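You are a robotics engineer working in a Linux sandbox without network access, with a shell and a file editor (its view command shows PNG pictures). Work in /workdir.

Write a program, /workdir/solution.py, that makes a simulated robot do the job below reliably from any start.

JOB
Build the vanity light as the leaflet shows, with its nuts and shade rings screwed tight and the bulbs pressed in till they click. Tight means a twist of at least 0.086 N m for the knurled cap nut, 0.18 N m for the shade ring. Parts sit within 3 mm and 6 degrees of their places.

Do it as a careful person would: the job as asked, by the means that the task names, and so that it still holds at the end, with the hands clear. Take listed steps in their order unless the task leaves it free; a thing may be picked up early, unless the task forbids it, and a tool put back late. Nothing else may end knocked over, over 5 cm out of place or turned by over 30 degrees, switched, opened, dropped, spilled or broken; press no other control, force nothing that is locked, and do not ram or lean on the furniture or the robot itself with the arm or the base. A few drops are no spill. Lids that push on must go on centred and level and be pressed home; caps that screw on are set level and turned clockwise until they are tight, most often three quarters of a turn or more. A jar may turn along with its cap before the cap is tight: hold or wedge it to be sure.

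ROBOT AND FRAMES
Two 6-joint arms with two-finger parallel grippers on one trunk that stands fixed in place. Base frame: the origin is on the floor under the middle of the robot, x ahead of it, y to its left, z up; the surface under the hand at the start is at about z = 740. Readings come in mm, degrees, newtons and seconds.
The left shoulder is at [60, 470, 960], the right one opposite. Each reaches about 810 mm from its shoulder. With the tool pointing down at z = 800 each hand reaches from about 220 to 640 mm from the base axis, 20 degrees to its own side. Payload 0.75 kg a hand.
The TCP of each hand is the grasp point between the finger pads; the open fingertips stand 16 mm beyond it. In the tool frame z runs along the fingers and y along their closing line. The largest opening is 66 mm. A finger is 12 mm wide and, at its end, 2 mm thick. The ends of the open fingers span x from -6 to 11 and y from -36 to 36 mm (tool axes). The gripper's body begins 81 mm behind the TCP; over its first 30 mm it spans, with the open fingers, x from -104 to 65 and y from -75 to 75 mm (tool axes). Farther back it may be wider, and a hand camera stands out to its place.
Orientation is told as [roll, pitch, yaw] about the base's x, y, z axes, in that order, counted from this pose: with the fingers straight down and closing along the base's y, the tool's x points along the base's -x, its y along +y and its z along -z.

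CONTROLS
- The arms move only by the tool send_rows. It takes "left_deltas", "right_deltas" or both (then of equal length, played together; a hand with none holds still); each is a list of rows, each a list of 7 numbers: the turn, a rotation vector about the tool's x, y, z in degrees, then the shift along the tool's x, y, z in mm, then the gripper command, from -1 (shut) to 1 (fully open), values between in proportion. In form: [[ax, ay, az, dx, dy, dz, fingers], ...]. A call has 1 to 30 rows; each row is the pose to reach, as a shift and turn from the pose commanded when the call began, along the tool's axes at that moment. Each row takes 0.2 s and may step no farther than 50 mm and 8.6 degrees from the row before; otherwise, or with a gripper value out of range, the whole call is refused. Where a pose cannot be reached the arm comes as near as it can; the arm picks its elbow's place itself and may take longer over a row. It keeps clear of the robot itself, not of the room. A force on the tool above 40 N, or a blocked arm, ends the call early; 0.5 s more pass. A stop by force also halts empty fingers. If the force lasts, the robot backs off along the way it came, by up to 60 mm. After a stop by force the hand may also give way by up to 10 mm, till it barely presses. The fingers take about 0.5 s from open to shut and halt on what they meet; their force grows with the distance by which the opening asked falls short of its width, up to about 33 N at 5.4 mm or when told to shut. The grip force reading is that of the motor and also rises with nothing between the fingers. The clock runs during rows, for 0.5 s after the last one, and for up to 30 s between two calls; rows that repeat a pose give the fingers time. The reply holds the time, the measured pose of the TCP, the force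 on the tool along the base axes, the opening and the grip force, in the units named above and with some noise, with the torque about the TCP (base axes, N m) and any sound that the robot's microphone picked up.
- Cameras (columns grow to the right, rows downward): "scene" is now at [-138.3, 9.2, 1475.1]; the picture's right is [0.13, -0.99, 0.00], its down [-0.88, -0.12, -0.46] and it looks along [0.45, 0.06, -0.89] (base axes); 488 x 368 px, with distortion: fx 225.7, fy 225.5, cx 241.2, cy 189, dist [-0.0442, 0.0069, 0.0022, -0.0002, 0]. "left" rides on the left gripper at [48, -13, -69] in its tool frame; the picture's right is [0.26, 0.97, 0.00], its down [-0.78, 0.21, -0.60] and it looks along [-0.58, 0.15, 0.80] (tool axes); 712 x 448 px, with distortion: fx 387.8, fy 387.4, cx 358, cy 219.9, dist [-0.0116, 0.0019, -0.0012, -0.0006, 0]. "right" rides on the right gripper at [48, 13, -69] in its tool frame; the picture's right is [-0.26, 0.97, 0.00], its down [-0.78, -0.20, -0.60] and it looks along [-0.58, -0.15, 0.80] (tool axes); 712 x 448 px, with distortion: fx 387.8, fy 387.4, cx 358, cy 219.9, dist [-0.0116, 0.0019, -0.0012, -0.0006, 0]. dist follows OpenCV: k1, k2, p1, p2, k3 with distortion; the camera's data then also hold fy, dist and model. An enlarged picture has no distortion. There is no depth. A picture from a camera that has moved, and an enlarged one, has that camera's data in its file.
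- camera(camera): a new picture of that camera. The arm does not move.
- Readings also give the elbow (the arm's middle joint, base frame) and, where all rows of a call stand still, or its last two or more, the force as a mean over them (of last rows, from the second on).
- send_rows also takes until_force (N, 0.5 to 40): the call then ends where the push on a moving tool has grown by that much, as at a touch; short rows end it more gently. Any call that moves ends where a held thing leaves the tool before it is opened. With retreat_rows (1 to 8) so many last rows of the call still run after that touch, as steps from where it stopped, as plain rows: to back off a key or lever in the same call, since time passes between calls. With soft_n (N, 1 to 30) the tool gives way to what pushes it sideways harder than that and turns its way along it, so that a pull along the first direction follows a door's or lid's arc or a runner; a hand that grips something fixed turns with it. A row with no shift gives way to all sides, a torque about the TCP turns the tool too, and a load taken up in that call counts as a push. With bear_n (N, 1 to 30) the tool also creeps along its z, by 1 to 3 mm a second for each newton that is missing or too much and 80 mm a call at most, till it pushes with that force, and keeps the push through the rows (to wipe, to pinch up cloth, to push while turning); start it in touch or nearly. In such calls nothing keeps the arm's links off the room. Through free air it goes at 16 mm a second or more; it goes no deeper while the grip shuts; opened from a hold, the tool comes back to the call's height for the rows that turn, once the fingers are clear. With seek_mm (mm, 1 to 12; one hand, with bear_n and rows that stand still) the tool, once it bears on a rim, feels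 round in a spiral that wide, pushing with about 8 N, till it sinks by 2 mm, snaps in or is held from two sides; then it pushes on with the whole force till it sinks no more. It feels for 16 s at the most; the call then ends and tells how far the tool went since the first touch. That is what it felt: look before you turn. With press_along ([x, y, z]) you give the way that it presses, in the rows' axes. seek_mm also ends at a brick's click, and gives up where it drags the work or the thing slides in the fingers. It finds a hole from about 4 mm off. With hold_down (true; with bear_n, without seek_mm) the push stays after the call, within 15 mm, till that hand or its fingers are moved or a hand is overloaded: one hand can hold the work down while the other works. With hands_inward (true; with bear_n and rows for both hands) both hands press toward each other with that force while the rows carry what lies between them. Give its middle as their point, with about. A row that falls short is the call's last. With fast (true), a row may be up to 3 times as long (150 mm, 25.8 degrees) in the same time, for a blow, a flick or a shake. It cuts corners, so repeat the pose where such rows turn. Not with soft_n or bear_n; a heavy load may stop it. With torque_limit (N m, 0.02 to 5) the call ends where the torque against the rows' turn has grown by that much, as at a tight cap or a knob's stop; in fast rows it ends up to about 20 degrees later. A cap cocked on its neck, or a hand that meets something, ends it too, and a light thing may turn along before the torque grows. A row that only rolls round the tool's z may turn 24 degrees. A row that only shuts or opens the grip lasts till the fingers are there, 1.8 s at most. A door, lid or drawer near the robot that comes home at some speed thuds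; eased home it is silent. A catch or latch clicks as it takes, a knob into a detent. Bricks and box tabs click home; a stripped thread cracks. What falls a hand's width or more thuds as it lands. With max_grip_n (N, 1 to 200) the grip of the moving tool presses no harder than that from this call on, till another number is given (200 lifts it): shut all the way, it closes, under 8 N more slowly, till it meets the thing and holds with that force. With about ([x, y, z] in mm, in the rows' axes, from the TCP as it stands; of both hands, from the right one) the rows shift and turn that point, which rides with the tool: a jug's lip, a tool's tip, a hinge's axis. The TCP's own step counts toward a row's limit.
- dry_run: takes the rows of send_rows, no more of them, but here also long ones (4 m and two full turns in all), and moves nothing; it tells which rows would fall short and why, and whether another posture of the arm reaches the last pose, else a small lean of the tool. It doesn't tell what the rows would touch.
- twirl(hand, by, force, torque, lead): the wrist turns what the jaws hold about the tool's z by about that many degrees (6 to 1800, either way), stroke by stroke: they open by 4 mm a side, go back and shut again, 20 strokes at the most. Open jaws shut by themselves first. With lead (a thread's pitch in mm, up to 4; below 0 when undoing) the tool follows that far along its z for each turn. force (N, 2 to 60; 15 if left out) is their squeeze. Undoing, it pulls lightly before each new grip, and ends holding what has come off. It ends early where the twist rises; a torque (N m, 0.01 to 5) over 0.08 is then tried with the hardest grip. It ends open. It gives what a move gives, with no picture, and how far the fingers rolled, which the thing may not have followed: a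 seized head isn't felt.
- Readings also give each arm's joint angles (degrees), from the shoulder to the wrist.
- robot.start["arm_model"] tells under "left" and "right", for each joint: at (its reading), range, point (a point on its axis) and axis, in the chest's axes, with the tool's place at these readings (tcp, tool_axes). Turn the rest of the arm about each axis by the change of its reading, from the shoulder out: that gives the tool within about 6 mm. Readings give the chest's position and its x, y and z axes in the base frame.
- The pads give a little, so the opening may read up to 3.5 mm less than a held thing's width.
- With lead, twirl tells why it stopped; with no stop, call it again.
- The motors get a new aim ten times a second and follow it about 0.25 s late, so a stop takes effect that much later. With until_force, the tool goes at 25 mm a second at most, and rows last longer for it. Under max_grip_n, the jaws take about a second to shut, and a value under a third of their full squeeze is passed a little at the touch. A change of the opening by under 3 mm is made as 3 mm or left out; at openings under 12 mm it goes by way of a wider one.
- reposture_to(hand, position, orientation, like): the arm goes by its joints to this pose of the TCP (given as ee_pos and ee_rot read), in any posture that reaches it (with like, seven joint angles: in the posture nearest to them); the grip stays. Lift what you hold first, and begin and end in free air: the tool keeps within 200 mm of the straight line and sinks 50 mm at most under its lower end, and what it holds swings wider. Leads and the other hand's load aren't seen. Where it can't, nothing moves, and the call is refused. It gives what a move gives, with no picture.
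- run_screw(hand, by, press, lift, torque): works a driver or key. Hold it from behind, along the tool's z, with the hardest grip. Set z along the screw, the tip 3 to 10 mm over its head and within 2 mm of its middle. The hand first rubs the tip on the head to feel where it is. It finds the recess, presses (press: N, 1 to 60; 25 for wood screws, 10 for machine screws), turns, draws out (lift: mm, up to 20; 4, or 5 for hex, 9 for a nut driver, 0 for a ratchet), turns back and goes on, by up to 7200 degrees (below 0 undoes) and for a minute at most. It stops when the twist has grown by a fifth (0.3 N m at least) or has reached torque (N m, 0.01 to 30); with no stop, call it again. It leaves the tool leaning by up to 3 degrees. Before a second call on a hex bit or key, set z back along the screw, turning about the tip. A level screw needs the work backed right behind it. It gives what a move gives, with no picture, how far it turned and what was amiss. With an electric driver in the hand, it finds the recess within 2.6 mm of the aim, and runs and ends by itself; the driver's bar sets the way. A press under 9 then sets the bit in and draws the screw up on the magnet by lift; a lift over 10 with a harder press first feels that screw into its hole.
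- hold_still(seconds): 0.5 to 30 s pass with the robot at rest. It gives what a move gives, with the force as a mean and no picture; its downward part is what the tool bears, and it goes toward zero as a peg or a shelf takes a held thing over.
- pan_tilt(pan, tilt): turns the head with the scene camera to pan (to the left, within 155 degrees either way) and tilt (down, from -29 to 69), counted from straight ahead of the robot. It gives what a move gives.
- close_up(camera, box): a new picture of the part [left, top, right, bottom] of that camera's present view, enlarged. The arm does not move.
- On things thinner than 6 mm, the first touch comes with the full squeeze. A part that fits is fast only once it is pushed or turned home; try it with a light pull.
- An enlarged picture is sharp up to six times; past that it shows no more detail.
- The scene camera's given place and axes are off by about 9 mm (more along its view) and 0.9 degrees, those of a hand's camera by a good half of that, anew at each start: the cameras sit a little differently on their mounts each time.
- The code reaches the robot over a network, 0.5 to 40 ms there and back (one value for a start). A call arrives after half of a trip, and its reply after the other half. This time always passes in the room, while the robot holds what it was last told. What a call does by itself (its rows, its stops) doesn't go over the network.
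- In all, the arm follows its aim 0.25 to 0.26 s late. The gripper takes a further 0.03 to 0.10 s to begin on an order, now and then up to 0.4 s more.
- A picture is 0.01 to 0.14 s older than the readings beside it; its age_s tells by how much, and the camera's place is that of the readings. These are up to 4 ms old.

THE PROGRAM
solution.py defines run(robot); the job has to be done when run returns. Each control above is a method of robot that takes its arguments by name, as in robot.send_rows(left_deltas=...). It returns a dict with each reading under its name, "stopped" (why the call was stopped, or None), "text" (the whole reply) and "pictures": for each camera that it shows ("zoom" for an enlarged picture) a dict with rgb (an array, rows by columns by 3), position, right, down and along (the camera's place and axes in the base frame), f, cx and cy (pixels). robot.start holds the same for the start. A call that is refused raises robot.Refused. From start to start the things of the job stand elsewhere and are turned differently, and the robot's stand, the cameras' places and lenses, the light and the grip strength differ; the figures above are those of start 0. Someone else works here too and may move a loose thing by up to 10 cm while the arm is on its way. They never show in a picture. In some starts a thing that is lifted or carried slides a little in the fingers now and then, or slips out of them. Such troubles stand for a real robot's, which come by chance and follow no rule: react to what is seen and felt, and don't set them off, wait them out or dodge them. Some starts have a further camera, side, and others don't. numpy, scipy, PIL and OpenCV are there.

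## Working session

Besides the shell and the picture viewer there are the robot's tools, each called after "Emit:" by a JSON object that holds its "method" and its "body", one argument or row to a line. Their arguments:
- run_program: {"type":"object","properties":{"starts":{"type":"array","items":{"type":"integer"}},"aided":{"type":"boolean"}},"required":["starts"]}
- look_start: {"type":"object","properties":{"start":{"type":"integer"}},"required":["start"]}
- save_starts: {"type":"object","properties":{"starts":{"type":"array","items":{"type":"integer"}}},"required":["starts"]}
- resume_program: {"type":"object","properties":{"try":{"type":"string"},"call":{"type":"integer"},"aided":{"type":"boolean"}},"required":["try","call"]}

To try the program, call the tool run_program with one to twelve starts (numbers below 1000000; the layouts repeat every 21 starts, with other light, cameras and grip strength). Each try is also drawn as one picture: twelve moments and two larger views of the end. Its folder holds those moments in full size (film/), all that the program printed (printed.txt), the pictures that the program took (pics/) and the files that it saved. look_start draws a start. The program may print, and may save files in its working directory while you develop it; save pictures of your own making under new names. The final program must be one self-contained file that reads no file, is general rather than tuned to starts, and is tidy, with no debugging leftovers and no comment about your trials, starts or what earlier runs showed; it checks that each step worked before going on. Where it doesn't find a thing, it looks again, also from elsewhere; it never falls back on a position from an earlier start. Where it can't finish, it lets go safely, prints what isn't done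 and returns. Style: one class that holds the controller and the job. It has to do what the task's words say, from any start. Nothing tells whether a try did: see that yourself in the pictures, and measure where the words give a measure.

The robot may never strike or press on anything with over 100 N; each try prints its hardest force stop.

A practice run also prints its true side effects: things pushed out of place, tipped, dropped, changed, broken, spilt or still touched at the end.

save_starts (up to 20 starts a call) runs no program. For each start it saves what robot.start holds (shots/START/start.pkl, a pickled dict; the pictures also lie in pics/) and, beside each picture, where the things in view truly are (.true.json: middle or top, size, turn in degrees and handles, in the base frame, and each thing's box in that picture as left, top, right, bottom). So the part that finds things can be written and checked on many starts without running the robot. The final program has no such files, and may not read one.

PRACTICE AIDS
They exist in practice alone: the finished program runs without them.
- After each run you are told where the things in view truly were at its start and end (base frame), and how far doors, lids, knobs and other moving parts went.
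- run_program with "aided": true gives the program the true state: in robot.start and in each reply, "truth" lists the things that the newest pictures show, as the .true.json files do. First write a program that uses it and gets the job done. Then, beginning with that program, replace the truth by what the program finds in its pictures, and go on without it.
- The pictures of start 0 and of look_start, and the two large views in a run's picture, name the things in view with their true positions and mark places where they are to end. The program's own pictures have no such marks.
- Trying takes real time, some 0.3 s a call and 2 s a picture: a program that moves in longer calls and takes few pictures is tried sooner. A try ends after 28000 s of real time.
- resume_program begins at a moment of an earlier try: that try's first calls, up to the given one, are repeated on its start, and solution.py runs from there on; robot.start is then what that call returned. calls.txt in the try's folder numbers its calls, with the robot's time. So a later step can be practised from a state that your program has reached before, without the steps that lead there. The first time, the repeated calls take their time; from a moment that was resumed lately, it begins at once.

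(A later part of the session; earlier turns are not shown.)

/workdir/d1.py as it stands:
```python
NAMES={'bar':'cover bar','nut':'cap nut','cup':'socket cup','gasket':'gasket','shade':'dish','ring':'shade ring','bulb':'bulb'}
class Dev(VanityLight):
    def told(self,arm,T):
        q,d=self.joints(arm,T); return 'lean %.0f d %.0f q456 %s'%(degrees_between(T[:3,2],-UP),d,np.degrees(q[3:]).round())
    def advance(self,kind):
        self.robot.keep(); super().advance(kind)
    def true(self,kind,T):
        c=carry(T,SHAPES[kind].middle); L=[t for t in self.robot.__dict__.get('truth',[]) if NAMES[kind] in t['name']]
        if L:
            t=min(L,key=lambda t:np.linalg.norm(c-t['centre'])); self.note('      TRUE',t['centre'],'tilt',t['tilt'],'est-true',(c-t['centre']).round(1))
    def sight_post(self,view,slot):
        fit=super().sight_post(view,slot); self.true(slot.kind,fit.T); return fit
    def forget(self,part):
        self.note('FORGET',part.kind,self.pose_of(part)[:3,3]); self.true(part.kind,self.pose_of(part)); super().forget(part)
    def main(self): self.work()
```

```bash
cd /workdir && ls && wc -l src/*.py
```

```text
G.pkl
__pycache__
alltruth.pkl
an1.py
an10.py
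an11.py
an12.py
an13.py
an14.py
an15.py
an15b.py
an16.py
an17.py
an18.py
an19.py
an2.py
an20.py
an21.py
an22.py
an23.py
an24.py
an25.py
an26.py
an3.py
an30.py
an31.py
an32.py
an33.py
an4.py
an40.py
an41.py
an42.py
an5.py
an50.py
an51.py
an6.py
an60.py
an61.py
an7.py
an8.py
an9.py
build.py
d1.py
dev.py
e9.py
ed1.py
ed2.py
ed3.py
exp1.py
exp2.py
exp3.py
exp4.py
exp5.py
exp6.py
exp7.py
exp8.py
far.py
fingers.pkl
fric.pkl
g1.py
g2.py
g3.py
g5.py
g6.py
g7.py
gs.py
harness.py
kin.py
lf.py
lf2.py
lg.py
lib.py
m1.png
m2.png
m3.png
mock.py
models.py
mont.py
nt.sh
old
p1.py
pics
pl1.py
pl2.py
poses.pkl
poses2.pkl
rp.py
runs
shots
solution.py
src
start0
sub.py
sv.py
sv2.py
sv3.py
sv4.py
sv5.py
sv6.py
sv7.py
t1.py
t2.py
t3.py
tr.py
truths.py
   111 src/arms.py
   278 src/job.py
   143 src/look.py
   186 src/plan.py
   208 src/survey.py
   173 src/things.py
   372 src/vision.py
   405 src/work.py
  1876 total
```

```bash
cd /workdir && cat g7.py && cat gs.py && cat build.py
```

```text
import os
exec(open('/workdir/d1.py').read().replace('class Dev(','class Dev0('))
KINDS['gasket'].seat=33.8
class Dev(Dev0):
    def tr(self,tag,c):
        L=[t for t in self.robot.__dict__.get('truth',[]) if 'gasket' in t['name']]
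        t=min(L,key=lambda t:np.linalg.norm((c-t['centre'])[:2])) if L else dict(centre=None,tilt=None)
        self.note('  TR',tag,t['centre'],'t',t['tilt'])
    def follow(self,*moves,**k):
        arm=moves[0][0]
        try: super().follow(*moves,**k)
        finally:
            if self.watch: self.tr('gap %.1f F %.1f'%(arm.gap,self.reply[arm.name+'_grasp_force']),self.tool(arm)[:3,3])
    watch=False; trials=0; shut=0; eased=1.5
    def ease_up(self,arm,point):
        self.tr('gripped gap %.1f F %.1f tips %.1f'%(arm.gap,self.reply[arm.name+'_grasp_force'],carry(self.tool(arm),[4,0,16])[2]),self.tool(arm)[:3,3])
        self.watch=True
        super().ease_up(arm,point)
        if self.shut:
            if self.eased<3: self.go(arm,self.tool(arm,self.raised(arm,self.tool(arm),12)),pace=0.3,free=False)
            self.grip(arm,0,free=False)
    def take(self,arm,part,P,grip,early):
        self.shut=0
        if grip.squashes:
            how='ABCE'[(self.num+self.trials)%4]; self.trials+=1; self.note('HOW',how)
            self.shut,self.eased={'A':(0,1.5),'B':(42.5,1.5),'C':(42.5,7),'E':(0,7)}[how]
            if self.shut: grip=regrip(grip,pose(-2*UP)@grip.T)
        try: super().take(arm,part,P,grip,early)
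        finally: self.watch=False
    def sight_load(self,view):
        self.tr('load',view.tool[:3,3]); super().sight_load(view)
    def hook_on(self,arm,at):
        self.watch=True
        try: return super().hook_on(arm,at)
        finally: self.watch=False
    def main(self):
        self.num=int(os.getcwd().split('start')[-1])
        self.survey()
        for s in self.slots:
            if s.kind in('bar','nut','cup'): s.done=True
        self.perched=lambda:[]
        def step():
            self.robot.keep=lambda:None; self.advance('gasket')
        self.persist(lambda:self.robot.t>230 or all(s.done for s in self.slots if s.kind=='gasket'),step)
        self.note('END',[(t['centre'],t['tilt']) for t in self.robot.truth if 'gasket' in t['name']])
import sys,re,glob
for f in sorted(glob.glob('/workdir/runs/%s_start*/notes.txt'%sys.argv[1])):
    print('==',f.split('/')[-2]); line=''
    for l in open(f):
        l=re.sub(r'\s+',' ',l).replace('.0,',',').replace('.0]',']').replace('[ ','[').replace(' ]',']')
        m=re.match(r'\[(\d+) \S+\] ?(.*)',l)
        if not m: continue
        n,t=m.groups()
        if t.startswith('PICK'): 
            if '(g' in line or 'H:' in line: print(line)
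            line=n+' L'+re.search(r'lean (\d+)',t).group(1)+' '
        elif t.startswith('TR gripped'): a=re.search(r'gap (\S+) F (\S+) tips (\S+) \[(.*)\] t (\S+)',t).groups(); line+='g%s tips%s z%s t%s>'%(a[0],a[2][1:],a[3].split()[2][1:],a[4])
        elif t.startswith('TR gap'): a=re.search(r'gap (\S+) F (\S+) \[(.*)\] t (\S+)',t).groups(); line+=' %s/%s/t%s'%(round(float(a[0])),a[2].split()[2][1:],a[3])
        elif t.startswith('TR load'): a=re.search(r'\[(.*)\] t (\S+)',t).groups(); line+=' |z%s t%s'%(a[0].split()[2],a[1])
        elif t.startswith('load'): line+=' s'+t.split()[1]+' at'+str([round(float(v)) for v in re.search(r'at \[(.*)\]',t).group(1).split()]).replace(' ','')
        elif t.startswith(('tipped','drawn','let down')): line+=' %s%s'%(t[0].upper(),str([round((float(v)+70)%140-70 if k==1 else float(v),1) for k,v in enumerate(re.search(r'\[(.*?)\]',t).group(1).split())]).replace(' ',''))
        elif t.startswith('HOW'): line+=t[4]+' '
        elif t.startswith('END'): print(line); line=t
        elif t.startswith('gap'): line+='(g%s h%s)'%(t.split()[1],t.split()[3])
        elif t.startswith('STOPPED'): line+=' STOP'
        elif t.startswith('put down'): line+=' PUT'
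        elif t.startswith('FORGET'): line+=' LOST'
        elif t.startswith('HITCH') and 'cut short' not in t and 'slipped' not in t: line+=' H:'+t[17:35]
        elif t.startswith('seat') and 'LOST' not in line: line+=' seat s%s h%s'%(t.split()[2],round(float(re.search(r'\[(.*?)\]',t).group(1).split()[2])))
        elif t.startswith('TRUE') and 'LOST' not in line: line+=' true '+t.split()[3]+t.split()[5]
    print(line)
"""python3 build.py [dev files...]: concatenates the parts into lib.py and solution.py. 'lib': only lib.py; 'final': no debug lines"""
import sys,os
parts=['vision','arms','things','job','look','survey','plan','work']
s=''.join(open(f'/workdir/src/{p}.py').read().rstrip('\n')+'\n' for p in parts if os.path.exists(f'/workdir/src/{p}.py'))
dbg="\n\nD6=np.array([1,1,1,57.3,57.3,57.3])\nVanityLight.note=lambda *a:None\n"
open('/workdir/lib.py','w').write(s+dbg)
if sys.argv[1:]==['final']:
    open('/workdir/solution.py','w').write(''.join(l for l in s.splitlines(True) if not l.rstrip().endswith('#dbg')))
elif sys.argv[1:]!=['lib']:
    open('/workdir/solution.py','w').write(s+dbg+''.join('\n\n'+open(f).read() for f in sys.argv[1:]))
```

```bash
cd /workdir && cat src/work.py
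```

```text
    # ------------------------------------------------------------ taking and putting down

    def sight_part(self, arm, part, P):
        """Measures a loose part from close by. Returns its pose, spun as nearly like P as can be."""
        view, kind = self.snap(arm), part.kind
        self.sight_fixture(view, least=120)
        place = carry(P, (BALL if kind == "bulb" else SHAPES[kind]).middle)
        guesses = [P @ pose([0, y, 0]) for y in range(-160, 161, 20)] if kind == "bar" else [P] + self.rests(kind, place, 12)
        fit = self.fit_part(view, kind, guesses, self.spread_at_rest(kind, place), 18, self.in_the_way(self.standing(part)), tries=5)
        self.note('    part %.2f %.2f n%d' % (fit.worth, fit.score, fit.count), difference(fit.T, P)[:3], 'axis', fit.T[:3, 2], 'z %.1f' % fit.T[2, 3])  #dbg
        if fit.worth < 0.42:
            self.phantoms.append((kind, place))
            self.forget(part)
            raise Hitch(f"the {kind} is not where it was")
        part.T = fit.T
        return fit.T if kind == "bar" else pose(fit.T[:3, 3], swing(P[:3, 2], fit.T[:3, 2]) @ P[:3, :3])

    def pick(self, parts, early=False):
        """Takes the handiest of these parts. If it lies otherwise than was thought, the grip is planned anew."""
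        for _ in range(4):
            plan = self.plan_pick(parts, early)
            if plan.cost > 150:
                self.forget(parts[0])
                raise Hitch(f"no {parts[0].kind} can be reached")
            arm, part, grip = plan.arm, plan.part, self.grips_for(plan.part)[plan.grip]
            self.note('PICK', part.kind, arm.name, 'cost %.1f' % plan.cost, 'grip', plan.grip, plan.P[:3, 3], self.told(arm, plan.P @ grip.T), 'to', plan.way.slot.y if plan.way.slot else plan.way.goal[:2, 3])  #dbg
            self.fly(arm, plan.P @ grip.T @ pose([0, 0, -STAND_OFF]), grip.opening)
            P, parts = self.sight_part(arm, part, plan.P), [part]
            if degrees_between(P[:3, 2], plan.P[:3, 2]) < 8 and np.linalg.norm(P[:3, 3] - plan.P[:3, 3]) < 20:
                break
        part.failed.append(plan.grip)
        self.take(arm, part, P, grip, early)
        part.failed.pop()

    def take(self, arm, part, P, grip, early):
        """Goes on to a part at the pose P, grips it and lifts it."""
        T = P @ grip.T
        q, distance = self.joints(arm, T)
        if distance > REACH + 3 or abs(q - np.clip(q, *LIMITS)).max() > 0.03:
            raise Hitch(f"the {part.kind} is out of reach")
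        self.go(arm, T @ pose([0, 0, -32]), T, pace=0.5)
        self.settle(arm, T, [3, 0, FINGERTIP], 0.9 if grip.squashes else 2.2)
        self.grip(arm, self.shut, free=False, max_grip_n=200)
        self.note('    gap', arm.gap, 'high %.1f' % (self.tool(arm)[2, 3] - T[2, 3]))  #dbg
        if not grip.gaps[0] < arm.gap < grip.gaps[1]:
            self.let_go(arm, grip.opening)
            raise Hitch(f"the fingers missed the {part.kind}")
        held = inverse(self.tool(arm)) @ P
        held = shifted(held, [0, -(held @ grip.T @ pose([3, 0, FINGERTIP]))[1, 3], 0])
        if grip.squashes:
            self.ease_up(arm, held[:3, 3])
        arm.held = Record(part=part, T=held, grip=grip, early=early, misses=0, doubted=False)
        self.go(arm, self.tool(arm, self.raised(arm, self.tool(arm), 25)), pace=0.3)

    def ease_up(self, arm, point):
        """Starts a gasket up its peg in small steps of the shoulder, while the wrist keeps it from rubbing there."""
        start, shoulder = carry(self.tool(arm), point), arm.q[1]
        for count in range(1, 9):
            gone = carry(self.tool(arm), point) - start
            self.note('      ease', gone)  #dbg
            if gone[2] > self.eased:
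                break
            q = arm.q + self.wrist_step(arm, point, -gone, np.eye(6)[1] * -EASE * (1 if gone[2] > 0.5 else 0.4))
            q[1] = shoulder - count * EASE
            self.follow((arm, [(q, None)]), free=False)

    def let_go(self, arm, opening):
        """Opens the fingers and draws them back."""
        arm.held = None
        if arm.opening != opening:
            self.grip(arm, opening, free=False)
        back = self.tool(arm) @ pose([0, 0, -STAND_OFF])
        self.go(arm, self.tool(arm) @ pose([0, 0, -20]), self.tool(arm, self.raised(arm, back, 1)), pace=0.6)

    def deliver(self, arm):
        """Takes the held part to its post, or to a place from which it can be taken there."""
        held = arm.held
        way = self.cheapest(arm, held.part, [regrip(held.grip, inverse(held.T))], np.zeros(1), held.early)
        if way.cost > 150 or held.misses > 3:
            way = self.way_down(arm)
        self.note('DELIVER', held.part.kind, 'cost %.1f' % way.cost, way.slot.y if way.slot else way.goal[:2, 3], self.told(arm, way.goal @ inverse(held.T)))  #dbg
        if way.slot:
            self.insert(arm, way.slot, inverse(self.fixture) @ way.goal)
        else:
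            self.put_down(arm, way.goal)

    def way_down(self, arm):
        """A free place for the held part that needs the least turn of the hand."""
        kind, P = arm.held.part.kind, self.pose_of(arm.held.part)
        places = self.resting_places(kind, [arm], self.relief(self.standing()), kind == "bulb")
        if not places:
            raise Hitch(f"there is no room for the {kind}")
        goal = min(places, key=lambda T: degrees_between(T[:3, 2], P[:3, 2]))
        return Record(cost=0, slot=None, goal=pose(goal[:3, 3], swing(P[:3, 2], goal[:3, 2]) @ P[:3, :3]))

    def put_down(self, arm, goal):
        held = arm.held
        self.fly(arm, shifted(goal, UP * 25) @ inverse(held.T))
        view = self.snap(arm)
        if held.misses < 6 and not held.grip.squashes:
            self.sight_load(view)
        self.sight_fixture(view, least=120)
        T = goal @ inverse(held.T)
        T = shifted(T, UP * max(MAT - carry(T, finger_points(arm.gap))[:, 2].min(), 0))
        self.go(arm, shifted(T, UP * 6), shifted(T, UP * -1.5), pace=0.3, free=False)
        self.note('    put down', difference(self.pose_of(held.part), goal) * D6)  #dbg
        P = self.pose_of(held.part)
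        held.part.T = pose([*P[:2, 3], MAT], swing(P[:3, 2], UP) @ P[:3, :3]) if goal[2, 2] > 0.8 else pose([*P[:2, 3], goal[2, 3]], goal)
        self.let_go(arm, held.grip.opening)

    # ------------------------------------------------------------ mounting

    def insert(self, arm, slot, spun):
        """Lowers the held part onto its post and lets go."""
        spec, held = KINDS[slot.kind], arm.held

        def at(height):
            return self.fixture @ pose([11 * spun[0, 2], slot.y + 11 * spun[1, 2], height], spun) @ inverse(held.T)

        self.fly(arm, self.lookout(arm, at(spec.entry + 4), slot))
        view = self.snap(arm)
        self.sight_load(view)
        if not self.sight_fixture(view) and not held.doubted:
            held.doubted = True
            return self.look_at_fixture(arm)
        hover = at(spec.entry + 3.5)
        self.go(arm, pose([*hover[:2, 3], max(view.tool[2, 3] - 10, hover[2, 3] + 12)], hover), hover, pace=0.6)
        self.settle(arm, hover, held.T[:3, 3], 0.6 if slot.kind == "nut" else 1.0)
        slot.clicks = self.clicks
        height = self.hook_on(arm, at) if slot.kind == "gasket" else self.lower(arm, at, spec)
        self.unsettle_fixture(0.7, 0.15)
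        if height > spec.caught:
            held.misses += 1
            self.go(arm, at(spec.entry + 15), pace=0.4)
            raise Hitch(f"the {slot.kind} did not go onto its post")
        self.mount(held.part, slot, spun)
        self.let_go(arm, held.grip.opening)
        slot.done = spec.top is not None and height < spec.seat + 3.5

    def hook_on(self, arm, at):
        """A gasket that is lowered blindly catches on the socket's edge. So it comes tipped, its low side is drawn
        against the socket, from where it can only fall home. Returns the height of its foot."""
        rest, part = KINDS["gasket"].rest, arm.held.part
        goal = at(rest) @ arm.held.T
        self.go(arm, at(rest), pace=0.2, free=False)
        high = self.pose_of(part)[2, 3] - goal[2, 3]
        if high > 1.5:
            self.go(arm, at(rest - high), pace=0.2, free=False)
        self.note('    tipped', (inverse(self.fixture) @ self.pose_of(part))[:3, 3], 'gap', arm.gap)  #dbg
        draw = goal[:3, 3] - 20 * goal[:3, 2] - self.pose_of(part)[:3, 3]
        self.follow((arm, [(arm.q + self.wrist_step(arm, arm.held.T[:3, 3], draw), None)]), free=False)
        self.note('    drawn', (inverse(self.fixture) @ self.pose_of(part))[:3, 3], 'gap', arm.gap)  #dbg
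        return self.pose_of(part)[2, 3] - MAT

    def check_seat(self, slot):
        """Looks whether a part that was let go above its seat has fallen home. A gasket that hangs on
        its socket is to be taken off again; anything else is pushed down."""
        spec, part = KINDS[slot.kind], slot.part
        arm = self.nearest_arm(carry(self.fixture, [0, slot.y, 0]))
        if slot.tries or np.linalg.norm(self.tool(arm)[:3, 3] - carry(self.fixture, [0, slot.y, 130])) > 70:
            arm = self.take_post(slot, SOCKET_TOP + 12, OPENING, (0, 90, 45, -45)[slot.tries % 4], 0)[0]
        else:
            slot.tries += 1
        view = self.snap(arm)
        self.sight_fixture(view)
        fit = self.sight_post(view, slot)
        slot.done = fit.score > 0.45 and fit.height < spec.seat + 5
        if slot.done:
            return
        if spec.top:
            return self.push_home(slot)
        if fit.score > 0.45:
            part.T, part.slot, slot.part = fit.T, None, None
        elif slot.tries > 3:
            self.forget(part)
        raise Hitch(f"the {slot.kind} is not seen on its seat")

    def mount(self, part, slot, spun=None):
        """Notes that a part is on its post, though not yet home."""
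        part.T = pose([0, slot.y, getattr(KINDS[slot.kind], "seat" if slot.kind == "gasket" else "rest")], spun if slot.kind == "bar" else None)
        part.slot, slot.part, slot.turned, slot.snug, slot.tries = slot, part, 0.0, False, 0

    def lower(self, arm, at, spec):
        """Lowers the held part in steps, as long as it follows, and feels for the way where it has stuck.
        Returns the height of its foot."""
        for goal in [level for level in (spec.entry - 6, spec.entry - 16) if level > spec.rest + 2] + [spec.rest - 1]:
            self.go(arm, at(goal), pace=0.25, free=False)
            height = goal + self.tool(arm)[2, 3] - at(goal)[2, 3]
            self.note('    lower to %.1f: %.1f' % (goal, height), (inverse(self.fixture) @ self.pose_of(arm.held.part))[:2, 3], self.reply[arm.name + '_force'])  #dbg
            if height > goal + 3.5 or self.reply["stopped"]:
                break
        if height > spec.caught and (arm.held.misses or height < spec.entry + 1.5):
            self.follow((arm, [(None, None)] * 3), free=False, bear_n=4, seek_mm=3, press_along=(-self.tool(arm)[2, :3]).tolist())
            height = self.pose_of(arm.held.part)[2, 3] - MAT
            self.note('    sought %.1f' % height, (inverse(self.fixture) @ self.pose_of(arm.held.part))[:2, 3])  #dbg
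            if spec.rest + 4 < height < spec.caught:
                self.go(arm, shifted(self.tool(arm), UP * (spec.rest - height)), pace=0.25, free=False)
        return height

    def take_post(self, slot, height, opening, roll, pad):
        """Brings the fingers to just over a post, with the last joint at roll degrees and its axis pad mm
        beside the post's. Returns the arm, and its pose with the fingertips at that height."""
        for look in (True, False):
            arm, T = self.over_post(slot, height)
            T = self.tool(arm, np.r_[self.joints(arm, T)[0][:5], math.radians(roll)]) @ pose([-pad, 0, 0])
            if look:
                self.fly(arm, self.tool(arm, self.raised(arm, T @ pose([0, 0, -45]), 1)), opening)
                if self.sight_fixture(self.snap(arm)) is False and slot.tries > 1:
                    slot.tries = 0
                    self.look_at_fixture(arm)
                    raise Hitch("the fixture was not where it had been")
        self.note('POST', slot.kind, slot.y, arm.name, self.told(arm, T))  #dbg
        slot.tries += 1
        return arm, T

    def push_home(self, slot):
        """Pushes down a part that may have stuck on its socket, with a finger on each side of the socket."""
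        spec = KINDS[slot.kind]
        arm, T = self.take_post(slot, SOCKET_TOP + 12, 39, (0, 90, 45, -45)[slot.tries % 4], 5)
        self.go(arm, T, pace=0.4)
        self.settle(arm, T, [4, 0, FINGERTIP], 1.0)
        self.go(arm, shifted(T, UP * (spec.top - 2 - SOCKET_TOP - 12)), pace=0.15, free=False)
        height = carry(inverse(self.fixture) @ self.tool(arm), [4, 0, FINGERTIP])[2]
        self.note('    pushed to %.1f' % height, 'want', spec.top, self.reply[arm.name + '_force'])  #dbg
        self.unsettle_fixture(1, 0.3)
        self.let_go(arm, 39)
        slot.done = height < spec.top + 4.5
        if not slot.done:
            raise Hitch(f"the {slot.kind} is stuck on its socket")

    def roll(self, arm, end, opening, step=23.9, **options):
        """Sets the grip, and then turns the last joint alone to the angle end, in steps (degrees)."""
        aim, by = arm.aim, end - math.degrees(arm.aim[5])
        angles = np.linspace(0, by, min(math.ceil(abs(by) / step), 29) + 1)[int(opening == arm.opening):]
        rows = [[0, 0, float(angle), 0, 0, 0, 2 * opening / OPENING - 1] for angle in angles]
        arm.aim, arm.opening, arm.way[5] = np.r_[aim[:5], math.radians(end)], opening, by > 0
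        self.take_readings(self.robot.send_rows(**{arm.name + "_deltas": rows}, **options))

    def take_thread(self, slot, foot, roll, pad):
        """Brings open fingers down round a nut or a ring whose foot is at that height."""
        thread = THREADS[slot.kind]
        arm, T = self.take_post(slot, foot + thread.grip[0], thread.opening, roll, pad)
        self.go(arm, T @ pose([0, 0, -20]), T, pace=0.4)
        self.settle(arm, T, [0, 0, FINGERTIP], 0.8)
        return arm

    def holds_thread(self, arm, slot):
        """Whether the fingers grip the nut or ring squarely, clear of what is below it."""
        spec, thread = KINDS[slot.kind], THREADS[slot.kind]
        tips = carry(inverse(self.fixture) @ self.tool(arm), [0, 0, FINGERTIP]) - [0, slot.y, 0]
        self.note('      grip', arm.gap, tips, 'twist %.3f' % self.twist(arm), 'turned %.0f' % slot.turned)  #dbg
        return (abs(arm.gap - thread.width) < 2 and np.linalg.norm(tips[:2]) < 7.5
                and spec.seat + 1.5 < tips[2] < slot.part.T[2, 3] + thread.grip[1])

    def leave_thread(self, arm, slot):
        self.unsettle_fixture(2, 0.5)
        self.relax(arm, THREADS[slot.kind].opening, max_grip_n=200)
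        self.let_go(arm, THREADS[slot.kind].opening)

    def run_down(self, slot):
        """Turns a nut or a ring clockwise, stroke by stroke, till it meets its seat or the hand has to be set anew."""
        spec, thread = KINDS[slot.kind], THREADS[slot.kind]
        arm, strokes = self.take_thread(slot, slot.part.T[2, 3], -160, 0.8), 0
        while strokes < 12:
            self.relax(arm, 0, max_grip_n=thread.squeeze)
            if not self.holds_thread(arm, slot):
                break
            before, near = arm.q[5], slot.turned > thread.turns - 450
            self.roll(arm, 135, 0, 10.5 if near else 23.9, torque_limit=thread.stop)
            strokes, slot.tries = strokes + 1, 0
            slot.turned += max(math.degrees(arm.q[5] - before), 60)
            slot.part.T[2, 3] = np.interp(slot.turned, [0, thread.turns], [spec.rest, spec.seat])
            if not self.holds_thread(arm, slot) or self.reply["stopped"] or self.twist(arm) > 0.6 * thread.tight:
                slot.snug = slot.turned > 0.7 * thread.turns
                break
            self.roll(arm, -160, thread.opening)
        self.leave_thread(arm, slot)
        if not strokes:
            if slot.tries > 3:
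                self.forget(slot.part)
            raise Hitch(f"the fingers missed the {slot.kind} on its post")
        if slot.turned > thread.turns + 900:
            slot.snug = True
            raise Hitch(f"the {slot.kind} does not meet its seat")

    def tighten(self, slot):
        """Turns a nut or a ring on in small steps, with the hardest grip, till the torque proves it tight."""
        thread, twists = THREADS[slot.kind], [0.0]
        arm = self.take_thread(slot, slot.part.T[2, 3], -25, 3.5)
        self.relax(arm, 0, max_grip_n=200)
        while self.holds_thread(arm, slot) and len(twists) * thread.step < 50:
            slot.done = min(twists[-2:]) > 0.7 * thread.tight and np.mean(twists[-2:]) > thread.tight
            if slot.done:
                slot.part.T[2, 3] = KINDS[slot.kind].seat
                break
            self.roll(arm, math.degrees(arm.aim[5]) + thread.step, 0)
            twists.append(self.twist(arm))
        self.leave_thread(arm, slot)
        if not slot.done:
            slot.snug = max(twists) > 0.7 * thread.tight
            raise Hitch(f"the {slot.kind} is not tight yet")

    def twist(self, arm):
        """The torque with which the part resists a clockwise turn."""
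        return -float(self.tool(arm)[:3, 2] @ self.reply[arm.name + "_ft_torque"])

    def press(self, slot):
        """Presses a bulb down by its top till it clicks."""
        arm, T = self.take_post(slot, KINDS["bulb"].rest + GLOBE + 21.4, 14, 0, 5)
        hover, sunk = shifted(T, UP * 6), 0.0
        self.go(arm, hover, pace=0.4)
        self.settle(arm, hover, [4, 0, FINGERTIP], 1.0)
        for depth in (4, 8, 12, 16, 21, 27, 34):
            self.go(arm, shifted(T, UP * -depth), pace=0.2, free=False)
            sunk = T[2, 3] - self.tool(arm)[2, 3]
            self.note('    press', depth, difference(self.tool(arm), T) * D6, self.reply[arm.name + '_force'])  #dbg
            if self.clicks > slot.clicks or self.reply["stopped"] or sunk > 10:
                break
        self.unsettle_fixture(1, 0.3)
        self.let_go(arm, 14)
        self.grip(arm, OPENING)
        fit = self.sight_post(self.snap(arm), slot)
        if self.clicks == slot.clicks and slot.tries < 3:
            if sunk > 10 and fit.score < 0.5:
                self.forget(slot.part)
            raise Hitch("the bulb did not click")
        if self.clicks == slot.clicks:
            print("A bulb was pressed three times, but no click was heard.")
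        slot.part.T[2, 3], slot.done = KINDS["bulb"].seat, True

    # ------------------------------------------------------------ the job

    def finish(self, slot):
        """Takes a part that is on its post a step further home."""
        if slot.kind in THREADS:
            (self.tighten if slot.snug else self.run_down)(slot)
        else:
            (self.press if slot.kind == "bulb" else self.check_seat)(slot)

    def advance(self, kind):
        """Takes the next step toward having all parts of a kind mounted."""
        holder = next((arm for arm in self.arms if arm.held), None)
        begun = next((slot for slot in self.slots if slot.part and not slot.done), None)
        if holder:
            self.deliver(holder)
        elif self.last_seen:
            self.search(*self.last_seen.popitem())
        elif begun:
            self.finish(begun)
        elif self.perched() and kind != "bulb":
            self.pick(self.perched(), early=True)
        elif not self.loose(kind):
            self.search(kind)
        elif kind == "shade" and len(self.loose(kind)) == 3 and self.shut_in():
            self.pick(self.shut_in(), early=True)
        else:
            self.pick(self.loose(kind))

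    def persist(self, done, step, *arguments):
        """Repeats a step till done() holds. It gives up after too many hitches or steps."""
        hitches = 0
        for _ in range(90):
            if done():
                return
            try:
                step(*arguments)
            except (Hitch, self.robot.Refused) as hitch:
                self.note('HITCH', hitch)  #dbg
                hitches += 1
                if not isinstance(hitch, Hitch):
                    self.take_bearings()
                if hitches > 14:
                    raise
        raise Hitch("the work does not get on")

    def build(self):
        self.persist(lambda: self.parts, self.survey)
        for kind in KINDS:
            self.persist(lambda: all(slot.done for slot in self.slots if slot.kind == kind), self.advance, kind)

    def withdraw(self, arm):
        """Sets down what the hand holds, and takes the hand out of the way."""
        if arm.held:
            arm.held.misses += 2
            self.put_down(arm, self.way_down(arm).goal)
        self.fly(arm, self.parking(arm), OPENING)
        arm.parked = True

    def work(self):
        try:
            self.build()
        except (Hitch, self.robot.Refused) as hitch:
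            print(f"Stopped: {hitch}.")
        for arm in sorted(self.arms, key=lambda arm: not arm.held) if self.fixture is not None else ():
            try:
                self.persist(lambda: arm.parked and not arm.held, self.withdraw, arm)
            except (Hitch, self.robot.Refused) as hitch:
                print(f"The {arm.name} hand could not be withdrawn: {hitch}.")
        undone = [slot.kind for slot in self.slots if not slot.done]
        print("Not done: " + ", ".join(undone) + "." if undone else "The vanity light is built.")


def run(robot):
    VanityLight(robot).work()
```

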